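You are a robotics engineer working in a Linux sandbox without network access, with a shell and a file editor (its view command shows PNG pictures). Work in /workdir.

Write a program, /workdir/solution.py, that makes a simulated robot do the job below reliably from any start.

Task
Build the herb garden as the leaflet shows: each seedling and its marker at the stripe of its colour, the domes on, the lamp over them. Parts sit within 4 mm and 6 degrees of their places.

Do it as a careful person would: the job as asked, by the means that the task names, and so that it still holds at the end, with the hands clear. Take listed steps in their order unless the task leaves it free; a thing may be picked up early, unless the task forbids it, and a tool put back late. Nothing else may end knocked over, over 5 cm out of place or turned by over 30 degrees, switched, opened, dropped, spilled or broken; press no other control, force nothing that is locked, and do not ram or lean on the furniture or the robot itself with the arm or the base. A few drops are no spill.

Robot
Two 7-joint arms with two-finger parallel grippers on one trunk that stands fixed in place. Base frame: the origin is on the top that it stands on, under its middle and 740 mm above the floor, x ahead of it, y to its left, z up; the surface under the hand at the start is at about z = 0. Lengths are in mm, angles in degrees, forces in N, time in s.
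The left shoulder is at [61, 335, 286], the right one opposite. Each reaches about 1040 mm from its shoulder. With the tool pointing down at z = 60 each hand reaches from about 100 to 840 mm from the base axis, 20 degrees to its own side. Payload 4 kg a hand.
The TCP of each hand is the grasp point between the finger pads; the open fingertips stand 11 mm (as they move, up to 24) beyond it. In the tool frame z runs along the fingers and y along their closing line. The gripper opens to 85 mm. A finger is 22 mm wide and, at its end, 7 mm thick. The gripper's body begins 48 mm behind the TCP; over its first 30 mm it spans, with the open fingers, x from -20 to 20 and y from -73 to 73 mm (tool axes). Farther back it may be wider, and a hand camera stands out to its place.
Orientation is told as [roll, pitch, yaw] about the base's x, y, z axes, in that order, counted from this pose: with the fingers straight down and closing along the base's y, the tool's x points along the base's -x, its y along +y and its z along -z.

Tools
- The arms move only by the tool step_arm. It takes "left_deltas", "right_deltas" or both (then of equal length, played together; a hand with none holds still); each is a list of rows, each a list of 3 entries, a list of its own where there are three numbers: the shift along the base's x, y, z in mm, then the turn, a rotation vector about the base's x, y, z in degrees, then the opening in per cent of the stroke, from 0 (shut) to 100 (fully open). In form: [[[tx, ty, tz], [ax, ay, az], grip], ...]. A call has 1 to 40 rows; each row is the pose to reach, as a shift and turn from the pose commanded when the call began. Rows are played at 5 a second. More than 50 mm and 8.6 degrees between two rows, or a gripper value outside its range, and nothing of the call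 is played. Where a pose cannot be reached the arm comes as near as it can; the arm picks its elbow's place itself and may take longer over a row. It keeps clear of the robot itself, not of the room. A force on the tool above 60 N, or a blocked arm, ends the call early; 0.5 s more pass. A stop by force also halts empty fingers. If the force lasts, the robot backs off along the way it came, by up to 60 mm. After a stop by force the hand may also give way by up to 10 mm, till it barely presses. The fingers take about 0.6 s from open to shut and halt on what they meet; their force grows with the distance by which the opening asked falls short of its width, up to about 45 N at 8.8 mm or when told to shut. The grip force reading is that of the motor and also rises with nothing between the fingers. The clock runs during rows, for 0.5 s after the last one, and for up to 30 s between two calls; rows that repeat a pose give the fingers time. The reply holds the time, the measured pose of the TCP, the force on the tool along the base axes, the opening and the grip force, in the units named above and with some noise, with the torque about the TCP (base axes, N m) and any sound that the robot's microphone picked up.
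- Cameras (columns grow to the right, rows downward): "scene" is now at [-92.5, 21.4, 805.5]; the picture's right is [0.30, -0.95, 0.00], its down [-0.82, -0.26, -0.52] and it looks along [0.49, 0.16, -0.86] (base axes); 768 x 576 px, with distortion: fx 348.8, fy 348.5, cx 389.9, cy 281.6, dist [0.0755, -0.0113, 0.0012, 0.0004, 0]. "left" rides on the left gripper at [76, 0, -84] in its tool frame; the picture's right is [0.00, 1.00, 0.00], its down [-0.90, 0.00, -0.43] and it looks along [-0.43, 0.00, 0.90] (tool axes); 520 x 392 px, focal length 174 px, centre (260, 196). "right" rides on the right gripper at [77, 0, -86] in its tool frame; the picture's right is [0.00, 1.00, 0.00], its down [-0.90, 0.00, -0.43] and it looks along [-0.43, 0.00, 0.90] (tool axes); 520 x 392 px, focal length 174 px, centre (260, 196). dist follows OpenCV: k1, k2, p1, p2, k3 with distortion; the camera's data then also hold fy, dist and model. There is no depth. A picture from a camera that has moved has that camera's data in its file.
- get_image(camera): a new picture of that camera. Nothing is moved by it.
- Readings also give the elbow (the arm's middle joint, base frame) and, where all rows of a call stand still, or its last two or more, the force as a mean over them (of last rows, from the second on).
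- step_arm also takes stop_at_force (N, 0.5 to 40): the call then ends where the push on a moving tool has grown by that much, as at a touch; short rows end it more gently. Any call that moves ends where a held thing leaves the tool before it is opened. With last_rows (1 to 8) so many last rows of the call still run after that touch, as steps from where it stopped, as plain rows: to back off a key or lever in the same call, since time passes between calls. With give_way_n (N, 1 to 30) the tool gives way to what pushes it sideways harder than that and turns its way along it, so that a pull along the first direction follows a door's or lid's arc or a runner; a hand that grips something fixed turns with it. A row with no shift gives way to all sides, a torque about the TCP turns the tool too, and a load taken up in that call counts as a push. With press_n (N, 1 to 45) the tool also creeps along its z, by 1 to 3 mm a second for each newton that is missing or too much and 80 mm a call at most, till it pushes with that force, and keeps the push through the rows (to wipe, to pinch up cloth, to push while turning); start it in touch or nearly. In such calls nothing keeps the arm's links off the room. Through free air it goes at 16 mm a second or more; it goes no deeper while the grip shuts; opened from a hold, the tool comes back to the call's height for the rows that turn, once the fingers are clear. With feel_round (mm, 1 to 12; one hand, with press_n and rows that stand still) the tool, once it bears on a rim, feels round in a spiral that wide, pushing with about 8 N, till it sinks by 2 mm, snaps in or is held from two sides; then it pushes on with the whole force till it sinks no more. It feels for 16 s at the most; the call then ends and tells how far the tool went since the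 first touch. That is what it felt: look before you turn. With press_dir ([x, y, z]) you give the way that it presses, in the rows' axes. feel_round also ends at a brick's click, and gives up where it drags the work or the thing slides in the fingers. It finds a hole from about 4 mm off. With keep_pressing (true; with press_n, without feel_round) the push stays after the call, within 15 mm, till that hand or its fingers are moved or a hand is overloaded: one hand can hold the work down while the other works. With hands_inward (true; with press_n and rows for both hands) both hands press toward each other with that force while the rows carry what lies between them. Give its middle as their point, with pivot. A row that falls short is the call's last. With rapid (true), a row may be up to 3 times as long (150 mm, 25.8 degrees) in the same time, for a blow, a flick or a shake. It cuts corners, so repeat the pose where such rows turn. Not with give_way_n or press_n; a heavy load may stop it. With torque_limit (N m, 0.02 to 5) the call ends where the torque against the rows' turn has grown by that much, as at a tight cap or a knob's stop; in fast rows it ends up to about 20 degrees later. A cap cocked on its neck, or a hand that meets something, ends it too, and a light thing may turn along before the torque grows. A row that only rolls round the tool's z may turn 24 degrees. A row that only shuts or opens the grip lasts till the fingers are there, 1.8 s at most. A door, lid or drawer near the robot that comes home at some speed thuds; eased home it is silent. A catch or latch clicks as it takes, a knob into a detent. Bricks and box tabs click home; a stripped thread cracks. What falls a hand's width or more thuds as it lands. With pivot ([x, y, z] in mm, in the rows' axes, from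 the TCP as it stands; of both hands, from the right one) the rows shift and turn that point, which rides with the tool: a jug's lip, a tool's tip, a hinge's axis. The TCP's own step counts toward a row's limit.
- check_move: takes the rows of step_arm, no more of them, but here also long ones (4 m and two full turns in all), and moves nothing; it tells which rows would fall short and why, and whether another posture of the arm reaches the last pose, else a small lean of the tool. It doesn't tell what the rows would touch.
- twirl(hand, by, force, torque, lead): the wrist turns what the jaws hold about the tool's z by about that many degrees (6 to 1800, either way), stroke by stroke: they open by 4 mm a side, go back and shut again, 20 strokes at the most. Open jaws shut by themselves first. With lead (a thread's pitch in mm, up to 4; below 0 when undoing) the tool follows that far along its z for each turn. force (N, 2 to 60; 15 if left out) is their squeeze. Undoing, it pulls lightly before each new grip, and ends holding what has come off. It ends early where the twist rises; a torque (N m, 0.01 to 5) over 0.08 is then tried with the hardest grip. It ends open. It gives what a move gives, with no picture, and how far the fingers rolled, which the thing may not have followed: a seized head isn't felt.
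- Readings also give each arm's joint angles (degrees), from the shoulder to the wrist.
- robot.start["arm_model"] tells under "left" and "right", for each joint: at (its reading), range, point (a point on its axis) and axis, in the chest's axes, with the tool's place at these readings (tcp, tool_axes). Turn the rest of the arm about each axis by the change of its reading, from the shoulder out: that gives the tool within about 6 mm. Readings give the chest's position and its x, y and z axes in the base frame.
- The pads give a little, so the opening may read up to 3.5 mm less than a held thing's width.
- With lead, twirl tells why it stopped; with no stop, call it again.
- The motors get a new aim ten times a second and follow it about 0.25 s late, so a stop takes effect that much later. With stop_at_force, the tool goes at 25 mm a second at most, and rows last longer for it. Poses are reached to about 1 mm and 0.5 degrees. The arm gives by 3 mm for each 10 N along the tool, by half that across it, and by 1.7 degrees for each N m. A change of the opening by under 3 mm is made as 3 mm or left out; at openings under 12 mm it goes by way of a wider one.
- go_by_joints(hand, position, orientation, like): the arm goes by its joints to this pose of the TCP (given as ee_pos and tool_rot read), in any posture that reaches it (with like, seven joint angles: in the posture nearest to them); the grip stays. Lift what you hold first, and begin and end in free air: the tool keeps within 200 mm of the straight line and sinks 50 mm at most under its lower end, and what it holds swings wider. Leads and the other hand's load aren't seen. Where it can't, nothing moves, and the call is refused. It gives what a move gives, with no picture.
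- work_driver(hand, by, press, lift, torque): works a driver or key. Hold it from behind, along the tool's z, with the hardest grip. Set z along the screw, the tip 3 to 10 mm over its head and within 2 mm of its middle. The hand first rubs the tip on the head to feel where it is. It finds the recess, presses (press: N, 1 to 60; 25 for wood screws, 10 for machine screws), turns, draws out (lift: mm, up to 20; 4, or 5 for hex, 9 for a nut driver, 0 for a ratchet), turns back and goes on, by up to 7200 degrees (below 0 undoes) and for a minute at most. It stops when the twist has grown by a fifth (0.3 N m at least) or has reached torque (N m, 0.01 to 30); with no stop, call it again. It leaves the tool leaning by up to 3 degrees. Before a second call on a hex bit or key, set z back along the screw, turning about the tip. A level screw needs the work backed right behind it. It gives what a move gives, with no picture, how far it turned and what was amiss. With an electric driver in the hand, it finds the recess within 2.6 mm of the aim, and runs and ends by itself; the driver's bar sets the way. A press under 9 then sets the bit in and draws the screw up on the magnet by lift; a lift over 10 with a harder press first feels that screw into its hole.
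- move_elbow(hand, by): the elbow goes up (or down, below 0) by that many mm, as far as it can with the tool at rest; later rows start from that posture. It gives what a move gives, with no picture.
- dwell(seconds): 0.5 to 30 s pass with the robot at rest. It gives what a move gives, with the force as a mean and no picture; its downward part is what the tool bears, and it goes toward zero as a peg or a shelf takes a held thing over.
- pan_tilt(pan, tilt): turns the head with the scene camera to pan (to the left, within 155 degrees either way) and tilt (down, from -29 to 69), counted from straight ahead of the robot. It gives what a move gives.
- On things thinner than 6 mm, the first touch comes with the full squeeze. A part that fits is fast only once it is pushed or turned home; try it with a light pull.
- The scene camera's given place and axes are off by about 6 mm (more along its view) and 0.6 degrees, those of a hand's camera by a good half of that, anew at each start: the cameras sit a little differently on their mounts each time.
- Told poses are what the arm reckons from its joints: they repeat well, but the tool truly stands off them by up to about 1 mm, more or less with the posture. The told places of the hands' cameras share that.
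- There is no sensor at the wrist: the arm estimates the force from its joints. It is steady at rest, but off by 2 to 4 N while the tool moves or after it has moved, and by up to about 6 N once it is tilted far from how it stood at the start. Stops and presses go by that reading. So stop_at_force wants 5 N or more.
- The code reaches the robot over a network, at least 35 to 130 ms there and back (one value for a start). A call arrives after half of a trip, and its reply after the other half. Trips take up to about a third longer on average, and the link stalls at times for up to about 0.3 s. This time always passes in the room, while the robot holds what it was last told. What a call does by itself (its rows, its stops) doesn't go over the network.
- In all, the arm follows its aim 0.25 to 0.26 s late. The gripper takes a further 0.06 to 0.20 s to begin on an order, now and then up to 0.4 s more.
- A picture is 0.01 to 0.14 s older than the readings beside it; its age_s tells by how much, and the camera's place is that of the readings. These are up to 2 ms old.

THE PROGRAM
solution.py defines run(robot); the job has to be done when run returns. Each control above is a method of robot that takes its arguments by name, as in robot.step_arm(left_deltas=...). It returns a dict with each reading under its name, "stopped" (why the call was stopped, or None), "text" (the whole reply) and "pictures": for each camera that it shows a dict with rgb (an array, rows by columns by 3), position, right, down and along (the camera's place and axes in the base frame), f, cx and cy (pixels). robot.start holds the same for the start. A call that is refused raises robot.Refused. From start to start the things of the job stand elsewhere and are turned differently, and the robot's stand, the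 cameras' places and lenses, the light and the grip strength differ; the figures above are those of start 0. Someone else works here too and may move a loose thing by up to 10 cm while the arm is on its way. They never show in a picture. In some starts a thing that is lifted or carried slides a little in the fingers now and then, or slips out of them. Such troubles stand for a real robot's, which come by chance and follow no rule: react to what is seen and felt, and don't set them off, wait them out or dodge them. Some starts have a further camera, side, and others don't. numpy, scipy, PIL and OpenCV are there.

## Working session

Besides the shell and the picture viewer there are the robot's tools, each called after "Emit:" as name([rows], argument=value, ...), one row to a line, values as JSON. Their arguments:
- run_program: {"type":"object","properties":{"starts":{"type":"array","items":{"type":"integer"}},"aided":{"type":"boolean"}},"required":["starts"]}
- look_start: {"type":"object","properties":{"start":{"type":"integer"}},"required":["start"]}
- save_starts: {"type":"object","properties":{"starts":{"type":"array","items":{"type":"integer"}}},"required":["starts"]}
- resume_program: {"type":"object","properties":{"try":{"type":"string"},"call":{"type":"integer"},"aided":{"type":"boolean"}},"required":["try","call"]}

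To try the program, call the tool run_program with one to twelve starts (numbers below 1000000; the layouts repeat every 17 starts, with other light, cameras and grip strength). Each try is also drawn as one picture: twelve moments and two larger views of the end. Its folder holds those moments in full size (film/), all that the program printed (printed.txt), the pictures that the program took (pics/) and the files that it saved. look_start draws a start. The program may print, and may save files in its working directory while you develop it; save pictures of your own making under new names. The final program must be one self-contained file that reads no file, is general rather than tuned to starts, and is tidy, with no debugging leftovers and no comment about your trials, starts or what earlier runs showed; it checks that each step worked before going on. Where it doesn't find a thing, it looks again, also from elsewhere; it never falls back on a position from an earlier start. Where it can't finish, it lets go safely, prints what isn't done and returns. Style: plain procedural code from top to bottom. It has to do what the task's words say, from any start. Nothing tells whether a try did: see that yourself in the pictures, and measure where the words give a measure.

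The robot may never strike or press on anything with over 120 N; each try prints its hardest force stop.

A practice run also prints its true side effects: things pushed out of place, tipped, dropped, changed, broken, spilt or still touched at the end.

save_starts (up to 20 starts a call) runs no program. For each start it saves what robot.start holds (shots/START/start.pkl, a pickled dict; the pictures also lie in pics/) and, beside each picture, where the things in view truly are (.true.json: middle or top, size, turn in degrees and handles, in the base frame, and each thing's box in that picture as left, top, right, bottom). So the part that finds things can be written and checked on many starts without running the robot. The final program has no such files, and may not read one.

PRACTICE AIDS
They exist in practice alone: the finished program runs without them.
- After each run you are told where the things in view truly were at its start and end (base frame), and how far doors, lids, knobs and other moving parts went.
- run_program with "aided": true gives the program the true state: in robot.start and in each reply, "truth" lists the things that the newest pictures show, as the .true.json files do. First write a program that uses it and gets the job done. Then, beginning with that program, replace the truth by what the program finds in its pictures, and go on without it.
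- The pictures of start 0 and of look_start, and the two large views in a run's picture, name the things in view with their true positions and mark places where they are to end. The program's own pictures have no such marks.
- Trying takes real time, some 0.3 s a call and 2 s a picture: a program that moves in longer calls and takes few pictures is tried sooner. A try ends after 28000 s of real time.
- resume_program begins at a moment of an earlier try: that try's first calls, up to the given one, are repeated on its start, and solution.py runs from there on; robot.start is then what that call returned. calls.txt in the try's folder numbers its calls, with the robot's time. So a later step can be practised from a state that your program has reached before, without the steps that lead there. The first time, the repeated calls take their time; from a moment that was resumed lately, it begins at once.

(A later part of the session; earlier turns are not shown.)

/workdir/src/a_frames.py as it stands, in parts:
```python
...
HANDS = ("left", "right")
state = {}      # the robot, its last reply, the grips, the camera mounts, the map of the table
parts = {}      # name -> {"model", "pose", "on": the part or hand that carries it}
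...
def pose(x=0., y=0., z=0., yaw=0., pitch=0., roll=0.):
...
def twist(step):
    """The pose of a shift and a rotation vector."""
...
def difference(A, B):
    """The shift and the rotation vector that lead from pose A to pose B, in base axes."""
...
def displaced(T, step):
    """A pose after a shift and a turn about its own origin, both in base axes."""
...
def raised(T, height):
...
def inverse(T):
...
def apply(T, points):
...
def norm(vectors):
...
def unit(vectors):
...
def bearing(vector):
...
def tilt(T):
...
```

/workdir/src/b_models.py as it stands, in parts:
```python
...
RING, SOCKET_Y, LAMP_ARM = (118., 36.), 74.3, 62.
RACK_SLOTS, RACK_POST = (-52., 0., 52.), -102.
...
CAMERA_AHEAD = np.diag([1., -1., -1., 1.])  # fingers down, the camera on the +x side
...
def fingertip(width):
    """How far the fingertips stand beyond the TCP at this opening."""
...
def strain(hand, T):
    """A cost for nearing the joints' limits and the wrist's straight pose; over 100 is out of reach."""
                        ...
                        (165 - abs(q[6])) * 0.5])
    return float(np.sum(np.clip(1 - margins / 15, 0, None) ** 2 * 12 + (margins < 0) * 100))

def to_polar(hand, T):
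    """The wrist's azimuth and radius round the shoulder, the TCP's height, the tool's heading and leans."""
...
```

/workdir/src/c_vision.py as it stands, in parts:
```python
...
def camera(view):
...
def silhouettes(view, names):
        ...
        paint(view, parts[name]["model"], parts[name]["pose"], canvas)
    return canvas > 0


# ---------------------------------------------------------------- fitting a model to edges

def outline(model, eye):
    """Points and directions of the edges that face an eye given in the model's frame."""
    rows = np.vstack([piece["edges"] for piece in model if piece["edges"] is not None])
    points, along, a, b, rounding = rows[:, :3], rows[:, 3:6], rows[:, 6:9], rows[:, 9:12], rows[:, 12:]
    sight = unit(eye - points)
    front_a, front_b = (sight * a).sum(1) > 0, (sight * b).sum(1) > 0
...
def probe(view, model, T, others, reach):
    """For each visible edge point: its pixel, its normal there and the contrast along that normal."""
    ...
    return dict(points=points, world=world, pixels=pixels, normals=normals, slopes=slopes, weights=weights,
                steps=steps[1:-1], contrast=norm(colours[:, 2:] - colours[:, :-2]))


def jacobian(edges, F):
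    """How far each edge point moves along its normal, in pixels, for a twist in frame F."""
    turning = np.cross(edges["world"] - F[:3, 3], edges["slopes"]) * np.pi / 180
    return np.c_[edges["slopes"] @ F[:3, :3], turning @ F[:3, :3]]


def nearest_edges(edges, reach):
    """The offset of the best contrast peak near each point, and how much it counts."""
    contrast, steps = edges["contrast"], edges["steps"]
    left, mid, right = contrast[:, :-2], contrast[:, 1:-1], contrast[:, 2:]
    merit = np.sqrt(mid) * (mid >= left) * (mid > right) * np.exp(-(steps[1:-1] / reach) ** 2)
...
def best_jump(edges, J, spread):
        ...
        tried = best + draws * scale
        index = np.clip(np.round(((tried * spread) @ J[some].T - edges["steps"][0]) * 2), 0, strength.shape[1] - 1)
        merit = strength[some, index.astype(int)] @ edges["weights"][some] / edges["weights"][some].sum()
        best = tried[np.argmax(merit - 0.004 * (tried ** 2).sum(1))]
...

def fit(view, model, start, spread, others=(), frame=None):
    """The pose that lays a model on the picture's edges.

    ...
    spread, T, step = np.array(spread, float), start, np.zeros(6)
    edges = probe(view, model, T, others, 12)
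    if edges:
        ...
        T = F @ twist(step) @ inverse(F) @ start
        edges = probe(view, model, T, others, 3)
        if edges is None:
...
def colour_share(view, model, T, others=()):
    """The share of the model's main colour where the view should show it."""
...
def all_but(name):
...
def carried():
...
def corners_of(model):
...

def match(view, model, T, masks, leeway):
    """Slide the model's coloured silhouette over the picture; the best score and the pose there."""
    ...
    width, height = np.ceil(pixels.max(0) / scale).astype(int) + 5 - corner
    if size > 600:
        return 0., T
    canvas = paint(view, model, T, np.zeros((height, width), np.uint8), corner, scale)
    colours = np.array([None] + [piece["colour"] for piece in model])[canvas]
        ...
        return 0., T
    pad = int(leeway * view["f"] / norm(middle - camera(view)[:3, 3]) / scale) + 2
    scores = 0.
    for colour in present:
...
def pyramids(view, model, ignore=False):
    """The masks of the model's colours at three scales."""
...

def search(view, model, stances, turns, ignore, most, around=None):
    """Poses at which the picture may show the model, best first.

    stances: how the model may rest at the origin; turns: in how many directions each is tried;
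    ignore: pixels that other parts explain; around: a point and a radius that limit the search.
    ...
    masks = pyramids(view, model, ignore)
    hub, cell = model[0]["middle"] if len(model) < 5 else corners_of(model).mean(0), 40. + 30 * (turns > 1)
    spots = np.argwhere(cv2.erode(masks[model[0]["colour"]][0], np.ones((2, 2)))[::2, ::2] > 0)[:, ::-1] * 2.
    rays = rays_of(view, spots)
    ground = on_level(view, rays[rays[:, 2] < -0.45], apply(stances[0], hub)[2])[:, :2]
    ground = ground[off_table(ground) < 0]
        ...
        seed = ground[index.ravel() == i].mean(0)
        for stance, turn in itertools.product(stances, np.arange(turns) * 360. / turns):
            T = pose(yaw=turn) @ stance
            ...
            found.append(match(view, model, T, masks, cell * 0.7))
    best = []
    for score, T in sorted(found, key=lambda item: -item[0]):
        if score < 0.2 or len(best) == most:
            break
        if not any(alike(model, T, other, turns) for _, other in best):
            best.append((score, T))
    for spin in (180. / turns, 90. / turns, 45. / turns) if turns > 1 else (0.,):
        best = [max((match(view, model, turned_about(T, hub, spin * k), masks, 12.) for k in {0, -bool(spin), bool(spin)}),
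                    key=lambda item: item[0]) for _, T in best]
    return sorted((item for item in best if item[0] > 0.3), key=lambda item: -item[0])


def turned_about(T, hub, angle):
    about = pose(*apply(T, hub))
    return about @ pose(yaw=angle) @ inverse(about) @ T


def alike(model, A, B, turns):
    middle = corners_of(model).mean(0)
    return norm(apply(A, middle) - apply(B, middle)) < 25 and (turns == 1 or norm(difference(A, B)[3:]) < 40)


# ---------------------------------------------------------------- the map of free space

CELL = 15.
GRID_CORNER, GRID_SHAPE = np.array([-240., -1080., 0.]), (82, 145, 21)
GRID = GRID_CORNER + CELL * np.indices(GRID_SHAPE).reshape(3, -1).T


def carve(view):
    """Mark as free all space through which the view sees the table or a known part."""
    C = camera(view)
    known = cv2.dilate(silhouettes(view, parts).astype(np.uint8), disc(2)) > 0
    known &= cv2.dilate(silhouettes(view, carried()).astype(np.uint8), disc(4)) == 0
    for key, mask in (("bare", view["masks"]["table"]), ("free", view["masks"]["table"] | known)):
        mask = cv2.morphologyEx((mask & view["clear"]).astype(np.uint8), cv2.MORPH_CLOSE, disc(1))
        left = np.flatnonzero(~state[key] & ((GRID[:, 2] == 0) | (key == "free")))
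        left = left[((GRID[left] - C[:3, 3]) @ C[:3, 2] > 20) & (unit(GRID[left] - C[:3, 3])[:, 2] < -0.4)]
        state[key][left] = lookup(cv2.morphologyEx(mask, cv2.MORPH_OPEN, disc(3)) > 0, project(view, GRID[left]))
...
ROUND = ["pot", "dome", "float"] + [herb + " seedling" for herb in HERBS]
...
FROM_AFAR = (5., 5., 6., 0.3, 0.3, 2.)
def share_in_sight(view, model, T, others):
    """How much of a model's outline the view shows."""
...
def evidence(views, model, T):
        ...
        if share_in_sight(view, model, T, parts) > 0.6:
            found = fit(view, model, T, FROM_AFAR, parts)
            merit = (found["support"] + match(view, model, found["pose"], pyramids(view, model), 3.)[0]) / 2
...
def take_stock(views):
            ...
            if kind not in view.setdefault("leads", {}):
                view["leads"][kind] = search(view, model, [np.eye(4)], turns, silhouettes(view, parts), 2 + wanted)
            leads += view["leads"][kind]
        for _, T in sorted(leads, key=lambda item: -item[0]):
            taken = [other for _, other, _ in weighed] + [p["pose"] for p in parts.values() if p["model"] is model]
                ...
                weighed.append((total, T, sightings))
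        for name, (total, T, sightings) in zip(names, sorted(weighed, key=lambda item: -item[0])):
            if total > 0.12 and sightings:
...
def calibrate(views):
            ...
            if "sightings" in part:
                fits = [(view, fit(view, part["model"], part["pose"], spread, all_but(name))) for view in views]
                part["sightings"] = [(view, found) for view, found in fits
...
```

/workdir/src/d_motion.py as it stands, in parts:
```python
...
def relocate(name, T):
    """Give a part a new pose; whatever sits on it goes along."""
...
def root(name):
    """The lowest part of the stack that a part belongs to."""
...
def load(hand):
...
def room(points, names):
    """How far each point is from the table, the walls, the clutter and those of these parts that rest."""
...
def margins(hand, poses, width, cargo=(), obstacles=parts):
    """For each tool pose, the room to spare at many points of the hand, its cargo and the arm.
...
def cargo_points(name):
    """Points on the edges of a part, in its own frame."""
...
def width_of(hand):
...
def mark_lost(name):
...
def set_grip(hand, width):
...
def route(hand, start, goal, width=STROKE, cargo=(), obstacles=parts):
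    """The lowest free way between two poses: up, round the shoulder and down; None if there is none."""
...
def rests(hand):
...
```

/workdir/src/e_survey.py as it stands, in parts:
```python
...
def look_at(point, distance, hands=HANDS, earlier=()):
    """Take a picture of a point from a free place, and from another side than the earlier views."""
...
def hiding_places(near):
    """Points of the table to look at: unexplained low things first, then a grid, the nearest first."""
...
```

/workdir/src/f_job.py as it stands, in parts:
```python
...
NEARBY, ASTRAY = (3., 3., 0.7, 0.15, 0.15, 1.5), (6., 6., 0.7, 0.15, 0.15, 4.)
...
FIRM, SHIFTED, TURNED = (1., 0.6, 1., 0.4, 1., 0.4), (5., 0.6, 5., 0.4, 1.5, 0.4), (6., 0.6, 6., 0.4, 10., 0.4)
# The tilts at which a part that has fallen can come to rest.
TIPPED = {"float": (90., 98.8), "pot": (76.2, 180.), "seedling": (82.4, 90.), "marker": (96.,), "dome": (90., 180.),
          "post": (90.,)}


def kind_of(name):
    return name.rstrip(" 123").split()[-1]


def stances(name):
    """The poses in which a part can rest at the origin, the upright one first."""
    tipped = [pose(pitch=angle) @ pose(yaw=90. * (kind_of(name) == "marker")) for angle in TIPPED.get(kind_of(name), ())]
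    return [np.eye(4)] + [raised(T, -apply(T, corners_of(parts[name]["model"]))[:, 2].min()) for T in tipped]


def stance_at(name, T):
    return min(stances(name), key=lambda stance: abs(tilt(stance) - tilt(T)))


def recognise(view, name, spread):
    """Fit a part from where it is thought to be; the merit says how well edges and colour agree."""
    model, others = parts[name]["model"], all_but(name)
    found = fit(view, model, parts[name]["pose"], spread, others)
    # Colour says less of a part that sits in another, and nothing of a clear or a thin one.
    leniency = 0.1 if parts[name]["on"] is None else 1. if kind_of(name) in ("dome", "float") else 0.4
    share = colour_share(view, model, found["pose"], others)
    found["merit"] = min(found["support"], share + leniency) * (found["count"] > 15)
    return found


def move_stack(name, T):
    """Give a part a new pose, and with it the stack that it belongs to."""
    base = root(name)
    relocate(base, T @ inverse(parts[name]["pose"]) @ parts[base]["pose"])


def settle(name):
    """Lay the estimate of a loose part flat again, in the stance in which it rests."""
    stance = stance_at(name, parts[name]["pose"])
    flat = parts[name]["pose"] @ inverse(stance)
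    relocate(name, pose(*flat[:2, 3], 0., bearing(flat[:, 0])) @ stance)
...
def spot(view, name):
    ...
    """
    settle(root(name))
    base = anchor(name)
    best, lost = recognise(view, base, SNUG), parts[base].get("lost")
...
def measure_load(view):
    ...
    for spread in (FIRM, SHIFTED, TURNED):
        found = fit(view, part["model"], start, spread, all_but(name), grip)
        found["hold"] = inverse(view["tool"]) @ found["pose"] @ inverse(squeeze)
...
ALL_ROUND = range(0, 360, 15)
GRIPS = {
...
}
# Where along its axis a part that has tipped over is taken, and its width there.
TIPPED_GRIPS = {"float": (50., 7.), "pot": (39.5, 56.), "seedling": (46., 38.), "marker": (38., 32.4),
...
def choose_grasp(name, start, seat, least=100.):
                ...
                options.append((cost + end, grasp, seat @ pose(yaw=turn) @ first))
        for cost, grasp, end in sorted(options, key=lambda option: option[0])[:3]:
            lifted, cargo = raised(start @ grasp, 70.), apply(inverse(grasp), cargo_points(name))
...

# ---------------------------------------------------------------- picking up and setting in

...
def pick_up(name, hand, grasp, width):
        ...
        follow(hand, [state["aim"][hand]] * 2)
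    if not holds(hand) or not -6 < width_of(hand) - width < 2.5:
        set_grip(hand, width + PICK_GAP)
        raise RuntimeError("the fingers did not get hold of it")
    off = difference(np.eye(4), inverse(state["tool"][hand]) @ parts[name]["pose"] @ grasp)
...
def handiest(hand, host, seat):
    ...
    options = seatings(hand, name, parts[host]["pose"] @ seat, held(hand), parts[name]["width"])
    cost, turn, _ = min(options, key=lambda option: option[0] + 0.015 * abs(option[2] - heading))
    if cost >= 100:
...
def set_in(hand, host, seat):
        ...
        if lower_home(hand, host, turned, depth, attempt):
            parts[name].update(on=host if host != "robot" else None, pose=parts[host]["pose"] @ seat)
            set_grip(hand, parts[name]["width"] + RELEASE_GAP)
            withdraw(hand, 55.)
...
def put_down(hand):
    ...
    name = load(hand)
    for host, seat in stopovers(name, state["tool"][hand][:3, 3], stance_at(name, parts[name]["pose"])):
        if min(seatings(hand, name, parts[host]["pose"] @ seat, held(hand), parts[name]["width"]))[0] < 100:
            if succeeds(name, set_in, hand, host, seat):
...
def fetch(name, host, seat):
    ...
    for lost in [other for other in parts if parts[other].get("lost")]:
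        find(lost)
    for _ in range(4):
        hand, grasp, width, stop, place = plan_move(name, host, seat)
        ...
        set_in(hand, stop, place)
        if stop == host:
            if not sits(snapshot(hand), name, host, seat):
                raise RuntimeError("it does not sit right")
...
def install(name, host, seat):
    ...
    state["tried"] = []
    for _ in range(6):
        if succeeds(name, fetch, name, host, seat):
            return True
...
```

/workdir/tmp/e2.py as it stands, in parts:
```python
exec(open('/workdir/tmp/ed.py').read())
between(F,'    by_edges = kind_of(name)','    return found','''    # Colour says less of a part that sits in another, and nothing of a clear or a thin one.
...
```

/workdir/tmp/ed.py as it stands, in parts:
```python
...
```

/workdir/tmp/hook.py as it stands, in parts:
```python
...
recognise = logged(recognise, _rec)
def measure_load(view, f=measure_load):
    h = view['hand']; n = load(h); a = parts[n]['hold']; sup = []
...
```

```bash
cd /workdir && cat > tmp/e1.py <<'EOF'
exec(open('/workdir/tmp/ed.py').read())
# ---- several views in one fit
sub(C,'''                steps=steps[1:-1], contrast=norm(colours[:, 2:] - colours[:, :-2]))
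''','''                contrast=norm(colours[:, 2:] - colours[:, :-2]))


def probe_all(views, model, T, others, reach):
    """The probes of several views as one; its contrast is sampled every half pixel."""
    probes = [edges for edges in (probe(view, model, T, others, reach) for view in views) if edges]
    return {key: np.concatenate([edges[key] for edges in probes]) for key in probes[0]} if probes else None
''')
sub(C,'''    contrast, steps = edges["contrast"], edges["steps"]
''','''    contrast = edges["contrast"]
    steps = (np.arange(contrast.shape[1]) - contrast.shape[1] // 2) / 2
''')
sub(C,'''        index = np.clip(np.round(((tried * spread) @ J[some].T - edges["steps"][0]) * 2), 0, strength.shape[1] - 1)
''','''        index = np.clip(np.round(2 * (tried * spread) @ J[some].T) + strength.shape[1] // 2, 0, strength.shape[1] - 1)
''')
sub(C,'''def fit(view, model, start, spread, others=(), frame=None):
    """The pose that lays a model on the picture's edges.''','''def fit(views, model, start, spread, others=(), frame=None):
    """The pose that lays a model on the pictures' edges.''')
sub(C,'edges = probe(view, model, T, others, 12)','edges = probe_all(views, model, T, others, 12)')
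sub(C,'edges = probe(view, model, T, others, 3)','edges = probe_all(views, model, T, others, 3)')
sub(C,'found = fit(view, model, T, FROM_AFAR, parts)','found = fit([view], model, T, FROM_AFAR, parts)')
sub(C,'fits = [(view, fit(view, part["model"]','fits = [(view, fit([view], part["model"]')
sub(C,'''    pad = int(leeway * view["f"] / norm(middle - camera(view)[:3, 3]) / scale) + 2
''','''    pad = int(leeway * view["f"] / norm(middle - camera(view)[:3, 3]) / scale) + 2 if leeway else 0
''')
sub(C,'''    if size > 600:
        return 0., T
''','''    if size > 600 or (middle - camera(view)[:3, 3]) @ camera(view)[:3, 2] < 25:
        return 0., T
''')
sub(C,'''    return canvas > 0


# ----''','''    return canvas > 0


def explained(view, names):
    """The pixels that show these parts in their own colours."""
    own = [silhouettes(view, [name]) & view["masks"].get(parts[name]["model"][0]["colour"], True) for name in names]
    return np.any(own, axis=0)


# ----''')
between(C,'    best = []\n    for score, T in sorted(found','def alike(','''    best = []
    for score, T in sorted(found, key=rating, reverse=True):
        if score < 0.2 or len(best) == most:
            break
        if not any(alike(model, T, other, turns) for _, other in best):
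            best.append((score, T))
    for spin in (180. / turns, 90. / turns, 45. / turns) if turns > 1 else (0.,):
        best = [max((match(view, model, turned_about(T, hub, [0., 0., turn]), masks, 12.) for turn in {0., -spin, spin}),
                    key=rating) for _, T in best]
    return sorted((item for item in best if item[0] > 0.3), key=rating, reverse=True)


def triangulate(views, model, masks, T):
    """Lift and turn a model that suits the first of two views until its silhouette suits both."""
    def rated(T):
        score, T = match(views[0], model, T, masks[0], 6.)
        return score + match(views[1], model, T, masks[1], 0.)[0], T

    hub = corners_of(model).mean(0)
    sight = camera(views[0])[:3, 3] - apply(T, hub)
    best = max((rated(displaced(T, rise * sight / sight[2])) for rise in range(0, 90, 5)), key=rating)
    for size in (24., 24., 12., 12., 12., 6., 6., 6.):
        moves = [displaced(best[1], sign * size / 4 * unit(sight)) for sign in (-1, 1)]
        moves += [turned_about(best[1], hub, size * axis) for axis in np.vstack([np.eye(3), -np.eye(3)])]
        best = max([best] + [rated(move) for move in moves], key=rating)
    return best[1]


def rating(item):
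    return item[0]


def turned_about(T, hub, turn):
    about = pose(*apply(T, hub))
    return about @ twist(np.r_[0., 0., 0., turn]) @ inverse(about) @ T


''')
sub(C,'for _, T in sorted(leads, key=lambda item: -item[0]):','for _, T in sorted(leads, key=rating, reverse=True):')
sub(C,'zip(names, sorted(weighed, key=lambda item: -item[0])):','zip(names, sorted(weighed, key=rating, reverse=True)):')
sub(E,'sorted(options, key=lambda option: option[0])','sorted(options, key=rating)')
sub(B,'''    return float(np.sum(np.clip(1 - margins / 15, 0, None) ** 2 * 12 + (margins < 0) * 100))''',
'''    return float(np.sum(np.clip(1 - margins / 15, 0, None) ** 2 * 12 + np.clip(2 - margins, 0, 2) * 8 + (margins < 0) * 100))''')

between(F,'# The tilts at which a part that has fallen','def measure_load(','''# The tilts at which a part that has fallen can come to rest.
TIPPED = {"float": (90., 98.8), "pot": (76.2, 180.), "seedling": (82.4, 90.), "marker": (96.,), "dome": (90., 180.),
          "post": (90.,), "lamp": (90., 180.)}
# In how many directions a part fits its place.
WAYS = {"float": 24, "pot": 24, "seedling": 24, "marker": 2, "dome": 24, "post": 4}
RACK_SEATS = {"marker": [pose(x, 0., 8.) for x in RACK_SLOTS], "post": [pose(RACK_POST, 0., 6.)]}


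def kind_of(name):
    return name.rstrip(" 123").split()[-1]


def is_round(name):
    return name.rstrip(" 123") in ROUND


def ways(name):
    return WAYS.get(kind_of(name), 1)


def stances(name):
    """The poses in which a part can rest at the origin, the upright one first."""
    tipped = [pose(roll=-angle) for angle in TIPPED.get(kind_of(name), ())]
    return [np.eye(4)] + [raised(T, -apply(T, corners_of(parts[name]["model"]))[:, 2].min()) for T in tipped]


def settled(name, T):
    """A loose part's pose laid flat on the table, if it lies there; else as it is."""
    hub, options = corners_of(parts[name]["model"]).mean(0), [(7., T)]
    for stance in stances(name):
        spin = bearing(T[2]) - bearing(stance[2]) if abs(stance[2, 2]) < 0.9 else 0.
        spin = spin if is_round(name) else np.round(spin * ways(name) / 360) * 360 / ways(name)
        turned = T @ pose(yaw=spin)
        flat = pose(yaw=bearing((turned @ inverse(stance))[:, 0])) @ stance
        flat[:2, 3] += (apply(turned, hub) - apply(flat, hub))[:2]
        options.append((norm(apply(flat, corners_of(parts[name]["model"])) - apply(turned, corners_of(parts[name]["model"]))).max(), flat))
    return min(options, key=rating)[1]


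def recognise(view, name, spread):
    """Fit a part from where it is thought to be; the merit says how well edges and colour agree."""
    model, others = parts[name]["model"], all_but(name)
    found = fit([view], model, parts[name]["pose"], spread, others)
    # Colour says less of a part that sits in another, and nothing of a clear or a thin one.
    leniency = 0.1 if parts[name]["on"] is None else 1. if kind_of(name) in ("dome", "float") else 0.4
    found["merit"] = min(found["support"], colour_share(view, model, found["pose"], others) + leniency)
    if parts[name]["on"] is None and kind_of(name) == "dome":       # its edges are faint against the table
        found["merit"] = (found["support"] + match(view, model, found["pose"], pyramids(view, model), 0.)[0]) / 2
    found["merit"] *= found["count"] > 15
    return found


def move_stack(name, T):
    """Give a part a new pose, and with it the stack that it belongs to."""
    base = root(name)
    relocate(base, T @ inverse(parts[name]["pose"]) @ parts[base]["pose"])


def anchor(name):
    """The part by which the stack of a part is best recognised."""
    return "deck" if root(name) == root("deck") else root(name)


def strangers(name):
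    return [other for other in parts if root(other) != root(name)]


def leads(view, name, poses, around=None):
    """Scores and poses at which a view may show a part that rests as in one of these poses, best first."""
    ignore, found = explained(view, strangers(name)), []
    for T in poses:
        turns = 1 if is_round(name) and abs(T[2, 2]) > 0.99 else 20
        found += search(view, parts[name]["model"], T, turns, ignore, 3, around)
    return sorted(found, key=rating, reverse=True)


def seek(view, name):
    """Fits of a part that may have been moved, but has not fallen."""
    before, fits = parts[name]["pose"], []
    for _, T in leads(view, name, [before], None if parts[name].get("lost") else (before[:3, 3], 250.)):
        move_stack(name, T)
        move_stack(name, recognise(view, name, ASTRAY)["pose"])
        fits.append(recognise(view, name, NEARBY))
    move_stack(name, before)
    return fits


def in_plain_view(view, name):
    return share_in_sight(view, parts[name]["model"], parts[name]["pose"], strangers(name)) > 0.42


def spot(view, name):
    """Update a resting part and its stack from a view, also where it has been moved; whether the view shows it.

    A view of a few edges only may refine the pose, but is not trusted with a leap.
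    """
    relocate(root(name), settled(root(name), parts[root(name)]["pose"]))
    base = anchor(name)
    best, lost = recognise(view, base, SNUG), parts[base].get("lost")
    if lost or (best["merit"] < 0.9 and in_plain_view(view, base)):
        fits = [recognise(view, base, NEARBY)]
        if lost or max(best["merit"], fits[0]["merit"]) < 0.6:
            fits += seek(view, base)
        better = [found for found in fits if found["merit"] > max(best["merit"] + 0.05, 0.55)]
        best = max(better, key=lambda found: found["merit"], default=best)
    if best["merit"] < 0.5:
        return False
    move_stack(base, best["pose"])
    parts[base]["lost"] = False
    if name != base:
        found = recognise(view, name, SNUG if name == "tank" else LEANING)
        if found["merit"] > 0.5:
            relocate(name, found["pose"])
    return True


def review(view, around):
    """Update the loose parts near a point that the view shows well."""
    for name, part in parts.items():
        near = norm(part["pose"][:2, 3] - around[:2]) < 280
        if near and name == anchor(name) and name not in ["robot"] + carried():
            if share_in_sight(view, part["model"], part["pose"], strangers(name)) > 0.7:
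                spot(view, name)


def free_seats(name):
    """The places in the rack that a part could have."""
    return [seat for seat in RACK_SEATS.get(kind_of(name), ())
            if all(norm((parts["rack"]["pose"] @ seat - parts[other]["pose"])[:3, 3]) > 5 for other in all_but(name))]


def pin_down(views, name, seats):
    """The merit and the pose of a fallen part as two views show it: on the table, on other parts or in a seat."""
    model, others, fits = parts[name]["model"], all_but(name), []
    masks = [pyramids(view, model, explained(view, others)) for view in views]
    guesses = [(0.04, seat, IN_PLACE) for seat in seats]
    for _, T in leads(views[0], name, stances(name))[:6]:
        lifted = triangulate(views, model, masks, T)
        guesses += [(0.04, T, ASTRAY), (0., lifted, ASKEW), (0.04, settled(name, lifted), NEARBY)]
    for bonus, T, spread in guesses:
        found = fit(views, model, fit(views, model, T, spread, others)["pose"], np.array(spread) / 2, others)
        score = np.mean([match(view, model, found["pose"], mask, 0.)[0] for view, mask in zip(views, masks)])
        fits.append(((found["support"] + score) / 2 + bonus, found["pose"]))
    return max(fits, key=rating, default=(0., None))


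def track_down(view, name, seats):
    """Find a fallen part from this view and from a closer one; whether it is found."""
    hub = corners_of(parts[name]["model"]).mean(0)
    for _, T in leads(view, name, stances(name))[:1]:
        close = look_at(apply(T, hub), 160. + norm(np.ptp(corners_of(parts[name]["model"]), axis=0)) * 0.6, earlier=[view])
        merit, found = pin_down([close, view], name, seats) if close else (0., None)
        if merit > 0.6:
            parts[name].update(pose=settled(name, found), lost=False)
            return True
    return False


def find(name, seats):
    """Look for a part, first where it was and then all over the table."""
    views, last = [], np.r_[parts[name]["pose"][:2, 3], 30.]
    fallen = name not in ("tank", "rack") and parts[name]["on"] is None
    for point in [last, last] + hiding_places(last):
        view = look_at(point, 300., earlier=views[-1:])
        if view:
            views.append(view)
            if track_down(view, name, seats) if fallen else spot(view, name):
                return
    raise RuntimeError(f"the {name} is nowhere to be seen")


''')
sub(F,'found = fit(view, part["model"], start, spread, all_but(name), grip)','found = fit([view], part["model"], start, spread, all_but(name), grip)')
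# search takes one stance
sub(C,'def search(view, model, stances, turns, ignore, most, around=None):','def search(view, model, stance, turns, ignore, most, around=None):')
sub(C,'stances: how the model may rest at the origin; turns: in how many directions each is tried;','stance: how the model rests; turns: in how many directions it is tried;')
sub(C,'apply(stances[0], hub)[2]','apply(stance, hub)[2]')
sub(C,'''        for stance, turn in itertools.product(stances, np.arange(turns) * 360. / turns):''','''        for turn in np.arange(turns) * 360. / turns:''')
sub(C,'search(view, model, [np.eye(4)], turns','search(view, model, np.eye(4), turns')

between(F,'# Where along its axis a part that has tipped','# ---------------------------------------------------------------- picking up','''# Where a part that has tipped over can be pinched: the point, the axis of the closing line and the width.
PINCHES = {
    "float": [((0, 0, 50), 0, 7.), ((0, 0, 8), 0, 25.)],
    "pot": [((0, 0, 39.5), 0, 56.), ((0, 0, 26), 2, 52.)],
    "seedling": [((0, 0, 46), 0, 38.)],
    "marker": [((0, 0, 38), 0, 32.4), ((0, 0, 38), 1, 4.), ((0, 0, 25.3), 2, 50.6)],
    "dome": [((0, 0, 22), 0, 56.6)],
    "post": [((0, 0, z), axis, 14.) for z in (130, 60) for axis in (0, 1)],
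    "lamp": [((0, LAMP_ARM, 12.5), 0, 24.8)] + [((x, 0, 12.5), axis, width) for axis, width in ((1, 32.), (2, 25.))
                                                for x in (32, -32)],
}
# How far a part goes into its place.
DEPTH = {"float": 17., "deck": 30., "pot": 38., "seedling": 48., "marker": 22., "dome": 44., "post": 37., "lamp": 20.}
LEANS = (0., 15., -15., 30., -30., 37., -37., 45., -45., 52., -52., 60.)
BEST_LEAN = {"marker": 20., "deck": -8.}    # let the camera see under the flange and past the deck
SQUEEZE = {"dome": 3.5, "pot": 7.}          # thin cups would turn oval in the full grip
PICK_GAP, RELEASE_GAP = 16., 10.
DIP = (-1.9, 4.5)                           # the deck's pitch and roll as its first corner enters the tank
DETOUR = 12.                                # the cost of setting a part down on its way


def upright(T):
    return tilt(T) < 25


def grips(name, T):
    """The grips for a part at this pose: a frame in the part with z up, the width and the camera's sides."""
    if upright(T):
        return [(pose(*point), width, headings) for point, width, headings in GRIPS[kind_of(name)]]
    up, found = T[2, :3], []
    spin = pose(yaw=(bearing(up) + 90) * is_round(name))
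    for point, axis, width in PINCHES.get(kind_of(name), ()):
        closing, frame = spin[:3, axis], pose(*point)
        if abs(closing @ up) < 0.5:
            ahead = unit(np.cross(closing, up))
            frame[:3, :3] = np.c_[ahead, closing, np.cross(ahead, closing)]
            headings = ALL_ROUND if is_round(name) and tilt(T) > 170 else (0, 180)
            found += [(frame @ pose(z=-depth), width, headings) for depth in (10., 5., 2.5)]
    return found


def grasp_pose(width, heading, lean):
    """The tool's pose in the frame of a grip; a leaning pad meets the part near its lower corner."""
    shift = 6 * np.clip(lean / 25, -1, 1)
    rise = (11 - abs(shift)) * abs(np.sin(np.radians(lean)))
    return pose(0., 0., rise, heading, lean) @ CAMERA_AHEAD @ pose(-shift, 0., -fingertip(width))


def awkwardness(hand, T, width, obstacles=parts):
    """A cost for coming straight down to a pose; over 100 where it cannot be done."""
    azimuth, radius = to_polar(hand, T)[:2]
    cost = max(strain(hand, T), strain(hand, raised(T, 90.)))
    cost += 0.02 * max(0., radius - 480) + 0.1 * max(0., abs(azimuth) - 55)
    if cost < 100:
        spare = margins(hand, [raised(T, height) for height in (0., 7., 35., 90., 150.)], width, (), obstacles).min(1)
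        cost += 100 * (spare.min() < 0.3) + 5 * max(0., 7. - spare[1:].min())
    return cost


def seatings(hand, name, seat, in_hand, width):
    """The cost, the part's turn and the tool's heading for each way to set a part down."""
    options = []
    for turn in np.linspace(0., 360., ways(name), endpoint=False):
        T = seat @ pose(yaw=turn) @ inverse(in_hand)
        lean = 180 - tilt(T)
        cost = awkwardness(hand, T, width + RELEASE_GAP, all_but(name)) if lean < 70 else 100.
        cost += strain(hand, seat @ pose(0., 0., 0., 0., *DIP) @ inverse(in_hand)) if name == "deck" else 0.
        options.append((cost + 0.02 * lean + 0.5 * max(0., lean - 45), turn, to_polar(hand, T)[3]))
    return options


def choose_grasp(name, start, seat, least=100.):
    """The cost, hand, grasp and width that serve best at a part's start, on its way and at its seat, or None."""
    best, ranked = None, list(enumerate(grips(name, start)))
    for lean, hand, (rank, (grip, width, headings)) in itertools.product(LEANS, HANDS, ranked):
        ends, now, options = None, to_polar(hand, state["tool"][hand])[3], []
        off = abs(lean - BEST_LEAN.get(kind_of(name), 0.) * upright(start))
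        for heading in headings:
            grasp = grip @ grasp_pose(width, heading, lean)
            facing = to_polar(hand, start @ grasp)[3]
            cost = 0.15 * off + 0.004 * off ** 2 + rank + rests(hand) + 0.01 * abs(facing - now)
            cost += 3 * sum(norm(difference(tried, start @ grasp)) < 25 for tried in state["tried"])
            cost += awkwardness(hand, start @ grasp, width + PICK_GAP) if cost < least else 0.
            if cost < least:
                if ends is None or headings is not ALL_ROUND:
                    ends, first = seatings(hand, name, seat, inverse(grasp), width), grasp
                end, turn = min((end + 0.015 * abs(there - facing), turn) for end, turn, there in ends)
                options.append((cost + end, grasp, seat @ pose(yaw=turn) @ first))
        for cost, grasp, end in sorted(options, key=rating)[:3]:
            lifted, cargo = raised(start @ grasp, 70.), apply(inverse(grasp), cargo_points(name))
            if cost < least and route(hand, state["rest"][hand], lifted, width + PICK_GAP):
                if route(hand, lifted, raised(end, 70.), width, cargo, all_but(name)):
                    least, best = cost, (cost, hand, grasp, width)
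    return best


def stopovers(name, near, stance):
    """Hosts and seats at which a part can be set down for a while; places on the table belong to the robot."""
    if upright(stance) and kind_of(name) in RACK_SEATS:
        return [("rack", seat) for seat in free_seats(name)]
    footprint = apply(stance, cargo_points(name)) * [1, 1, 0] + [0., 0., 25.]
    yaws, pitch = ([0.], 60.) if is_round(name) and upright(stance) else (np.arange(0., 360., 45.), 90.)
    spots = sorted(itertools.product(np.arange(140., 560., pitch), np.arange(-660., 700., pitch)),
                   key=lambda spot: norm(spot - near[:2]))
    places = (pose(x, y, 0., yaw) for x, y in spots for yaw in yaws)
    free = (("robot", place @ stance) for place in places if room(apply(place, footprint), all_but(name)).min() > 24)
    return list(itertools.islice(free, 80))


def plan_legs(name, host, seat, stops):
    """The first move toward a seat, straight there or by one of these stopovers; None if there is none."""
    start, goal = parts[name]["pose"], parts[host]["pose"] @ seat
    best, target = choose_grasp(name, start, goal), (host, seat)
    least = best[0] - DETOUR if best else 200.
    for number, (stop, place) in enumerate(stops):
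        if least < 12 + 15 * (not upright(start)) + number / 4:
            break
        there = parts[stop]["pose"] @ place
        second = choose_grasp(name, there, goal, min(least - 3, 100.))
        first = second and choose_grasp(name, start, there, min(least - second[0], 100.))
        if first:
            least, best, target = first[0] + second[0], first, (stop, place)
    return best and best[1:] + target


def plan_move(name, host, seat):
    """The hand, grasp, width, host and seat of a part's next move: to its place, or to a stopover.

    A part that has tipped over may first have to be laid where it can be stood up.
    """
    start, (standing, lying) = parts[name]["pose"], (stances(name) * 2)[:2]
    near = (2 * start[:3, 3] + (parts[host]["pose"] @ seat)[:3, 3]) / 3
    stands = stopovers(name, near, standing)
    beds = [] if upright(start) else stopovers(name, near, lying)
    for goal, stops in [((host, seat), stands + beds)] + [(stand, beds) for stand in stands[:3] if beds]:
        plan = plan_legs(name, *goal, stops)
        if plan:
            return plan
    mark_lost(name) if parts[name]["on"] is None else None
    raise RuntimeError("no hand can take it to its place")


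''')
sub(F,'''    if not holds(hand) or not -6 < width_of(hand) - width < 2.5:
        set_grip(hand, width + PICK_GAP)
''','''    if not holds(hand) or not -SQUEEZE.get(kind_of(name), 6.) < width_of(hand) - width < 2.5:
        if not holds(hand):
            mark_lost(name)
        set_grip(hand, width + PICK_GAP)
''')
sub(F,'''    for host, seat in stopovers(name, state["tool"][hand][:3, 3], stance_at(name, parts[name]["pose"])):
''','''    stance = min(stances(name), key=lambda stance: abs(tilt(stance) - tilt(parts[name]["pose"])))
    for host, seat in stopovers(name, state["tool"][hand][:3, 3], stance):
''')
sub(F,'''        find(lost)
''','''        seats = [parts["rack"]["pose"] @ place for place in free_seats(lost)]
        find(lost, seats + [parts[host]["pose"] @ seat] * (lost == name))
''')
sub(F,'''        if stop == host:
            if not sits''','''        if place is seat:
            if not sits''')
sub(F,'    for _ in range(6):\n        if succeeds(name, fetch','    for _ in range(10):\n        if succeeds(name, fetch')
sub(F,'min(options, key=lambda option: option[0] + 0.015','min(options, key=lambda option: option[0] + 0.015')
EOF
python3 tmp/e1.py && python3 build.py && grep -n "stance_at\|settle(\|WAYS\[" src/*.py tmp/hook.py tmp/dry.py; ls runs/022_start50/v_* | tail -3; ls runs/022_start62/v_* | tail -2; ls runs/022_start66/v_* | tail -3;  ls runs/022_start63/v_* | tail -5
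```

```text
1939 lines
runs/022_start50/v_0223.pkl
runs/022_start50/v_0226.pkl
runs/022_start50/v_0233.pkl
runs/022_start62/v_0283.pkl
runs/022_start62/v_0289.pkl
runs/022_start66/v_0222.pkl
runs/022_start66/v_0225.pkl
runs/022_start66/v_0233.pkl
runs/022_start63/v_0272.pkl
runs/022_start63/v_0274.pkl
runs/022_start63/v_0277.pkl
runs/022_start63/v_0279.pkl
runs/022_start63/v_0283.pkl
```

```bash
cd /workdir && cat > tmp/e2.py <<'EOF'
exec(open('/workdir/tmp/ed.py').read())
sub(F,'pose(roll=-angle)','pose(roll=angle)')
between(F,'def settled(','def recognise(','''def laid_flat(name, T):
    """The pose on the table that comes nearest to this one."""
    hub, stance = hub_of(parts[name]["model"]), stance_like(name, T)
    flat = pose(yaw=bearing(T[:, 2]) + 90 if abs(stance[2, 2]) < 0.9 else bearing(T[:, 0])) @ stance
    flat[:2, 3] += (apply(T, hub) - apply(flat, hub))[:2]
    return flat


def settle(name):
    """Bring the estimate of a loose part back to the height and the tilt at which it rests."""
    stance = parts[name].get("stance", np.eye(4))
    flat = parts[name]["pose"] @ inverse(stance)
    relocate(name, pose(*flat[:2, 3], 0., bearing(flat[:, 0])) @ stance)


''')
sub(F,'def laid_flat(','''def stance_like(name, T):
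    return min(stances(name), key=lambda stance: abs(tilt(stance) - tilt(T)))


def laid_flat(''')
sub(F,'    relocate(root(name), settled(root(name), parts[root(name)]["pose"]))\n','    settle(root(name))\n')
between(F,'def free_seats(','def measure_load(','''def rack_seats(name):
    """The host and seat of each place in the rack that a part could have."""
    return [("rack", seat) for seat in RACK_SEATS.get(kind_of(name), ())
            if all(norm((parts["rack"]["pose"] @ seat - parts[other]["pose"])[:3, 3]) > 5 for other in all_but(name))]


def in_a_seat(view, name, seats):
    """Whether a view shows that a fallen part has dropped into one of these seats."""
    before = dict(parts[name])
    for host, seat in seats:
        parts[name].update(on=host, pose=parts[host]["pose"] @ seat)
        if recognise(view, name, IN_PLACE)["merit"] > 0.65:
            return True
    parts[name].update(before)
    return False


def pin_down(views, name):
    """The merit, pose and stance of a fallen part as two views show it, on the table or on other things."""
    model, others, fits = parts[name]["model"], all_but(name), []
    masks = [pyramids(view, model, explained(view, others)) for view in views]
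    for _, lead in leads(views[0], name, stances(name))[:6]:
        free = triangulate(views, model, masks, lead)
        for T, spread in ((lead, ASTRAY), (laid_flat(name, free), ASTRAY), (free, ASKEW)):
            found = fit(views, model, fit(views, model, T, spread, others)["pose"], np.divide(spread, 2), others)
            score = np.mean([match(view, model, found["pose"], mask, 0.)[0] for view, mask in zip(views, masks)])
            merit = (found["support"] + score) / 2 - 0.04 * (T is free)
            fits.append((merit, found["pose"], found["pose"] if T is free else T))
    return max(fits, key=rating, default=(0., None, None))


def track_down(view, name):
    """Find a fallen part from this view and from a closer one; whether it is found."""
    model = parts[name]["model"]
    for _, T in leads(view, name, stances(name))[:1]:
        close = look_at(apply(T, hub_of(model)), 160. + 0.6 * norm(np.ptp(corners_of(model), axis=0)), earlier=[view])
        merit, found, stance = pin_down([close, view], name) if close else (0., None, None)
        if merit > 0.55:
            parts[name].update(pose=found, stance=stance)
            return True
    return False


def find(name, seats):
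    """Look for a part, first where it was and then all over the table."""
    views, last = [], np.r_[parts[name]["pose"][:2, 3], 30.]
    fallen = name not in ("tank", "rack") and parts[name]["on"] is None
    for point in [last, last] + hiding_places(last):
        view = look_at(point, 300., earlier=views[-1:])
        if view:
            views.append(view)
            if (in_a_seat(view, name, seats) or track_down(view, name)) if fallen else spot(view, name):
                parts[name]["lost"] = False
                return
    raise RuntimeError(f"the {name} is nowhere to be seen")


''')
sub(F,'''        return [("rack", seat) for seat in free_seats(name)]''','''        return rack_seats(name)''')
sub(F,'''        seats = [parts["rack"]["pose"] @ place for place in free_seats(lost)]
        find(lost, seats + [parts[host]["pose"] @ seat] * (lost == name))
''','''        find(lost, rack_seats(lost) + [(host, seat)] * (lost == name))
''')
sub(F,'''    mark_lost(name) if parts[name]["on"] is None else None
''','''    if parts[name]["on"] is None:
        mark_lost(name)
''')
sub(F,'''    stance = min(stances(name), key=lambda stance: abs(tilt(stance) - tilt(parts[name]["pose"])))
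    for host, seat in stopovers(name, state["tool"][hand][:3, 3], stance):
''','''    for host, seat in stopovers(name, state["tool"][hand][:3, 3], stance_like(name, parts[name]["pose"])):
''')
sub(F,'''            parts[name].update(on=host if host != "robot" else None, pose=parts[host]["pose"] @ seat)
''','''            parts[name].update(on=host if host != "robot" else None, pose=parts[host]["pose"] @ seat, stance=seat)
''')
sub(C,'''def match(view''','''def hub_of(model):
    return corners_of(model).mean(0)


def match(view''')
sub(C,'''    hub = corners_of(model).mean(0)
    sight''','''    hub = hub_of(model)
    sight''')
sub(C,'''else corners_of(model).mean(0), 40.''','''else hub_of(model), 40.''')
sub(C,'''    middle = corners_of(model).mean(0)
    return norm(apply(A, middle) - apply(B, middle)) < 25 and''','''    hub = hub_of(model)
    return norm(apply(A, hub) - apply(B, hub)) < 25 and''')
EOF
python3 tmp/e2.py && python3 build.py && cat > tmp/t18.py <<'E'
exec(open('/workdir/tmp/dev.py').read())
import builtins; print=builtins.print
recognise=recognise.__closure__[0].cell_contents if False else recognise
run,n,name=sys.argv[1],int(sys.argv[2]),sys.argv[3]
v=load_view(run,n); state['tried']=[]
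parts[name].update(on=None,lost=True)
t=time.time(); L=leads(v,name,stances(name)); print('leads',round(time.time()-t,1),[(round(s,2),T[:3,3].round().tolist(),round(tilt(T))) for s,T in L])
if in_a_seat(v,name,rack_seats(name)): print('in seat'); sys.exit()
t=time.time(); m,T,S=pin_down([v,v],name); print('pin',round(time.time()-t,1),round(m,2),T[:3,3].round(1),tilt(T),bearing(T[:,2]),S is T)
parts[name].update(pose=L[0][1],stance=L[0][1],lost=False); spot(v,name)
herbs=pickle.load(open(run+'/s_float.pkl','rb'))['herbs']
host,seat=[(h,s) for n_,h,s in leaflet(herbs) if n_==name][0]
plan_move(name,host,seat)
E
python3 tmp/t18.py runs/022_start50 233 "thyme marker" | grep -v "rec "; python3 tmp/t18.py runs/022_start62 289 "basil marker"| grep -v "rec "; python3 tmp/t18.py runs/022_start66 233 "thyme marker"; python3 tmp/t18.py runs/022_start63 283 "dome 2"| grep -v "rec "
```

```text
1959 lines
leads 0.1 [(0.96, [301.0, 145.0, 7.0], 96), (0.69, [250.0, 143.0, 7.0], 96), (0.68, [286.0, 91.0, 7.0], 96), (0.6, [289.0, 128.0, 0.0], 0), (0.6, [289.0, 128.0, 0.0], 0), (0.58, [294.0, 123.0, 0.0], 0)]
pin 1.7 0.92 [298.7 144.6   8.5] 108.7223659762388 -138.03972313580445 True
    grasp thyme marker c6 right [65, 498, 24, -22, 0, 0] at [0, 21, 36] 87.4s VIA robot [320.0, 60.0, 7.0] 45 tilt 96
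leads 0.1 [(0.79, [478.0, 527.0, 7.0], 96), (0.67, [433.0, 527.0, 0.0], 0), (0.66, [464.0, 524.0, 0.0], 0), (0.66, [464.0, 524.0, 0.0], 0), (0.53, [443.0, 509.0, 7.0], 96), (0.52, [445.0, 555.0, 7.0], 96)]
pin 1.4 0.78 [479.3 527.6   7.3] 95.98477120486123 173.32713309657325 False
    grasp basil marker c4 left [28, 432, 24, -35, 0, 0] at [0, 21, 36] 45.0s VIA robot [500.0, 420.0, 7.0] 180 tilt 96
leads 0.0 [(0.62, [429.0, 437.0, 0.0], 0), (0.62, [429.0, 437.0, 0.0], 0)]
    rec thyme marker sp2.0 m0.88 s0.88 n49 d[0.1, 0.1, 0.5, -0.5, -2.0, -0.6]
in seat
leads 0.2 [(0.88, [502.0, 32.0, 0.0], 0), (0.82, [506.0, 25.0, 59.0], 180), (0.81, [516.0, 7.0, 28.0], 90), (0.8, [498.0, 1.0, 28.0], 90), (0.78, [492.0, 54.0, 28.0], 90), (0.54, [738.0, 183.0, 0.0], 0), (0.54, [731.0, 174.0, 59.0], 180), (0.45, [607.0, 273.0, 59.0], 180), (0.44, [609.0, 290.0, 0.0], 0)]
pin 1.6 0.79 [503.2  41.9 -26.9] 8.06024207243172 145.30890634371485 True
    grasp dome 2 c1 left [-34, 534, 41, -41, 0, 0] at [0, 0, 42] 0.8s
```

```bash
cd /workdir && cat > tmp/e3.py <<'EOF'
exec(open('/workdir/tmp/ed.py').read())
sub(F,'''            cost += awkwardness(hand, start @ grasp, width + PICK_GAP) if cost < least else 0.
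            if cost < least:
                if ends is None or headings is not ALL_ROUND:
                    ends, first = seatings(hand, name, seat, inverse(grasp), width), grasp
                end, turn = min((end + 0.015 * abs(there - facing), turn) for end, turn, there in ends)
                options.append((cost + end, grasp, seat @ pose(yaw=turn) @ first))
''','''            if cost + strain(hand, start @ grasp) >= least:
                continue
            if ends is None or headings is not ALL_ROUND:
                ends, first = seatings(hand, name, seat, inverse(grasp), width), grasp
            end, turn = min((end + 0.015 * abs(there - facing), turn) for end, turn, there in ends)
            if cost + end < least:
                cost += end + awkwardness(hand, start @ grasp, width + PICK_GAP)
                options.append((cost, grasp, seat @ pose(yaw=turn) @ first))
''')
EOF
python3 tmp/e3.py; python3 tmp/t18.py runs/022_start50 233 "thyme marker" | tail -1; python3 tmp/t18.py runs/022_start62 289 "basil marker"| tail -1; cat > tmp/p.py <<'E'
exec(open('/workdir/tmp/dev.py').read())
import cProfile,pstats
v=load_view('runs/022_start62',289); state['tried']=[]; name='basil marker'
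parts[name].update(on=None,lost=True); L=leads(v,name,stances(name)); parts[name].update(pose=L[0][1],stance=L[0][1],lost=False); spot(v,name)
herbs=pickle.load(open('runs/022_start62/s_float.pkl','rb'))['herbs']
host,seat=[(h,s) for n_,h,s in leaflet(herbs) if n_==name][0]
cProfile.run('plan_move(name,host,seat)','tmp/prof'); pstats.Stats('tmp/prof').sort_stats('cumtime').print_stats(16)
E
python3 tmp/p.py | tail -22 | cut -c1-120; cat shots/1/pics/*left*.true.json 2>/dev/null | head -c 600
```

```text
    grasp thyme marker c6 right [65, 498, 24, -22, 0, 0] at [0, 21, 36] 27.7s VIA robot [320.0, 60.0, 7.0] 45 tilt 96
    grasp basil marker c4 left [28, 432, 24, -35, 0, 0] at [0, 21, 36] 13.5s VIA robot [500.0, 420.0, 7.0] 180 tilt 96
   Ordered by: cumulative time
   List reduced from 235 to 16 due to restriction <16>

   ncalls  tottime  percall  cumtime  percall filename:lineno(function)
        1    0.000    0.000   18.944   18.944 {built-in method builtins.exec}
        1    0.000    0.000   18.944   18.944 <string>:1(<module>)
        1    0.000    0.000   18.944   18.944 <string>:48(plan_move)
        1    0.000    0.000   18.752   18.752 <string>:1547(plan_move)
       86    0.255    0.003   18.702    0.217 <string>:1491(choose_grasp)
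        1    0.001    0.001   18.511   18.511 <string>:1531(plan_legs)
     7448    0.102    0.000    7.673    0.001 <string>:1479(seatings)
      773    0.048    0.000    6.420    0.008 <string>:898(margins)
     2706    0.023    0.000    6.153    0.002 <string>:1468(awkwardness)
      941    1.421    0.002    4.715    0.005 <string>:879(room)
    54419    1.214    0.000    4.188    0.000 <string>:295(to_polar)
    31487    0.402    0.000    3.567    0.000 <string>:287(strain)
    37309    0.889    0.000    3.407    0.000 <string>:271(posture)
   627378    2.473    0.000    2.473    0.000 {method 'reduce' of 'numpy.ufunc' objects}
   144886    1.538    0.000    2.190    0.000 <string>:23(pose)


{"time_s": 0.0, "things": [{"name": "herb garden tank", "centre": [264.0, -56.0, 31.0], "size": [280.0, 150.0, 62.0], "yaw": -104.0, "tilt": 0, "foot_top_z": [0.0, 62.0], "box": [25, 0, 249, 98]}, {"name": "water level float", "centre": [487.0, 355.0, 37.0], "size": [25.0, 25.0, 74.0], "yaw": 94.0, "tilt": 0, "foot_top_z": [0.0, 74.0], "box": [362, 164, 390, 182]}, {"name": "planting deck", "centre": [200.0, 274.0, 11.0], "size": [270.0, 115.0, 22.0], "yaw": -96.0, "tilt": 0, "foot_top_z": [0.0, 22.0], "box": [272, 0, 450, 47]}, {"name": "wick pot", "centre": [215.0, -367.0, 26.0], "size": [56
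```

```bash
cd /workdir && cat > tmp/x_drop.py <<'E'

# ======== rehearsal of drops (practice only)
import random
DROP = dict(rows=None, todo=None, name=None)
DROP_KINDS = dict(float=1, deck=1, pot=1, seedling=1, marker=1, dome=1, post=1, lamp=1)
_spy = Spy.__getattr__
def _getattr(s, m):
    f = _spy(s, m)
    if m != 'step_arm': return f
    def g(**k):
        h = 'left' if 'left_deltas' in k else 'right'
        if load(h) and DROP['rows'] is not None:
            rows = k[h + '_deltas']
            if 'stop_at_force' in k: DROP['rows'] = None
            elif len(rows) > DROP['rows']:
                n = DROP['rows']; DROP['rows'] = None; w = min(100., (width_of(h) + 30) / .85)
                more = (rows + rows[-1:] * 3)[n:n + 2]; more.append(more[-1])
                k = {h + '_deltas': rows[:n] + [[r[0], r[1], w] for r in more]}
            else: DROP['rows'] -= len(rows)
        return f(**k)
    return g
Spy.__getattr__ = _getattr
TRUE = dict(float='water level float', deck='planting deck', pot='wick pot', dome='seedling dome', post='lamp post')
def truth_of(name):
    key = TRUE.get(kind_of(name), name)
    return [(t['centre'], t['tilt'], t['yaw']) for t in LOG['truth'] or [] if t['name'] == key or (name == 'lamp' and 'lamp' in t['name'] and 'post' not in t['name'])]
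def find(name, seats, f=find):
    try: f(name, seats)
    finally:
        T = parts[name]['pose']; c = corners_of(parts[name]['model']); mid = apply(T, (c.min(0) + c.max(0)) / 2)
        tr = sorted(truth_of(name), key=lambda t: norm(np.array(t[0]) - mid))[:1]
        print(f"== found {name} #{LOG['calls']} lost {parts[name].get('lost')} on {parts[name]['on']} at {mid.round().tolist()} tilt {tilt(T):.0f} true {tr}")
def pin_down(views, name, f=pin_down):
    r = f(views, name); print(f"    pin {name} m{r[0]:.2f}", '' if r[1] is None else f"{r[1][:3, 3].round().tolist()} tilt {tilt(r[1]):.0f} {'free' if r[1] is r[2] else 'flat'}"); return r
def _install(name, host, seat):
    if DROP['todo'] is None: DROP['todo'] = random.Random(int(abs(state['tool']['left'][0, 3]) * 1e3 + abs(parts['tank']['pose'][0, 3]) * 1e4))
    DROP['rows'] = DROP['todo'].randint(4, 19) if DROP['todo'].random() < DROP_KINDS[kind_of(name)] else None
    state['tried'] = []
    for k in range(5):
        if succeeds(name, fetch, name, host, seat):
            print(f'== ok {name} tries {k + 1}'); return True
        for hand in HANDS: succeeds(name, free_hand, hand)
    print(f'== FAILED {name}')
    parts[name]['lost'] = False
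    return name not in ('deck', 'post')
def find_short(near, f=hiding_places):
    return f(near)[:(99 if not state['calibrated'] else 4)]
hiding_places = find_short
def inspect(steps): return []
E
python3 build.py tmp/x_drop.py && python3 tmp/dry.py runs/022_start62 2>&1 | grep -E "grasp|FAIL|sim|rror|:" | cut -c1-130 | head -24
```

```text
2010 lines
    grasp float c2 left [4, 382, 85, -57, 0, 0] at [0, 0, 84] 0.9s
deck: no hand can take it to its place
Traceback (most recent call last):
KeyError: 'told'
```

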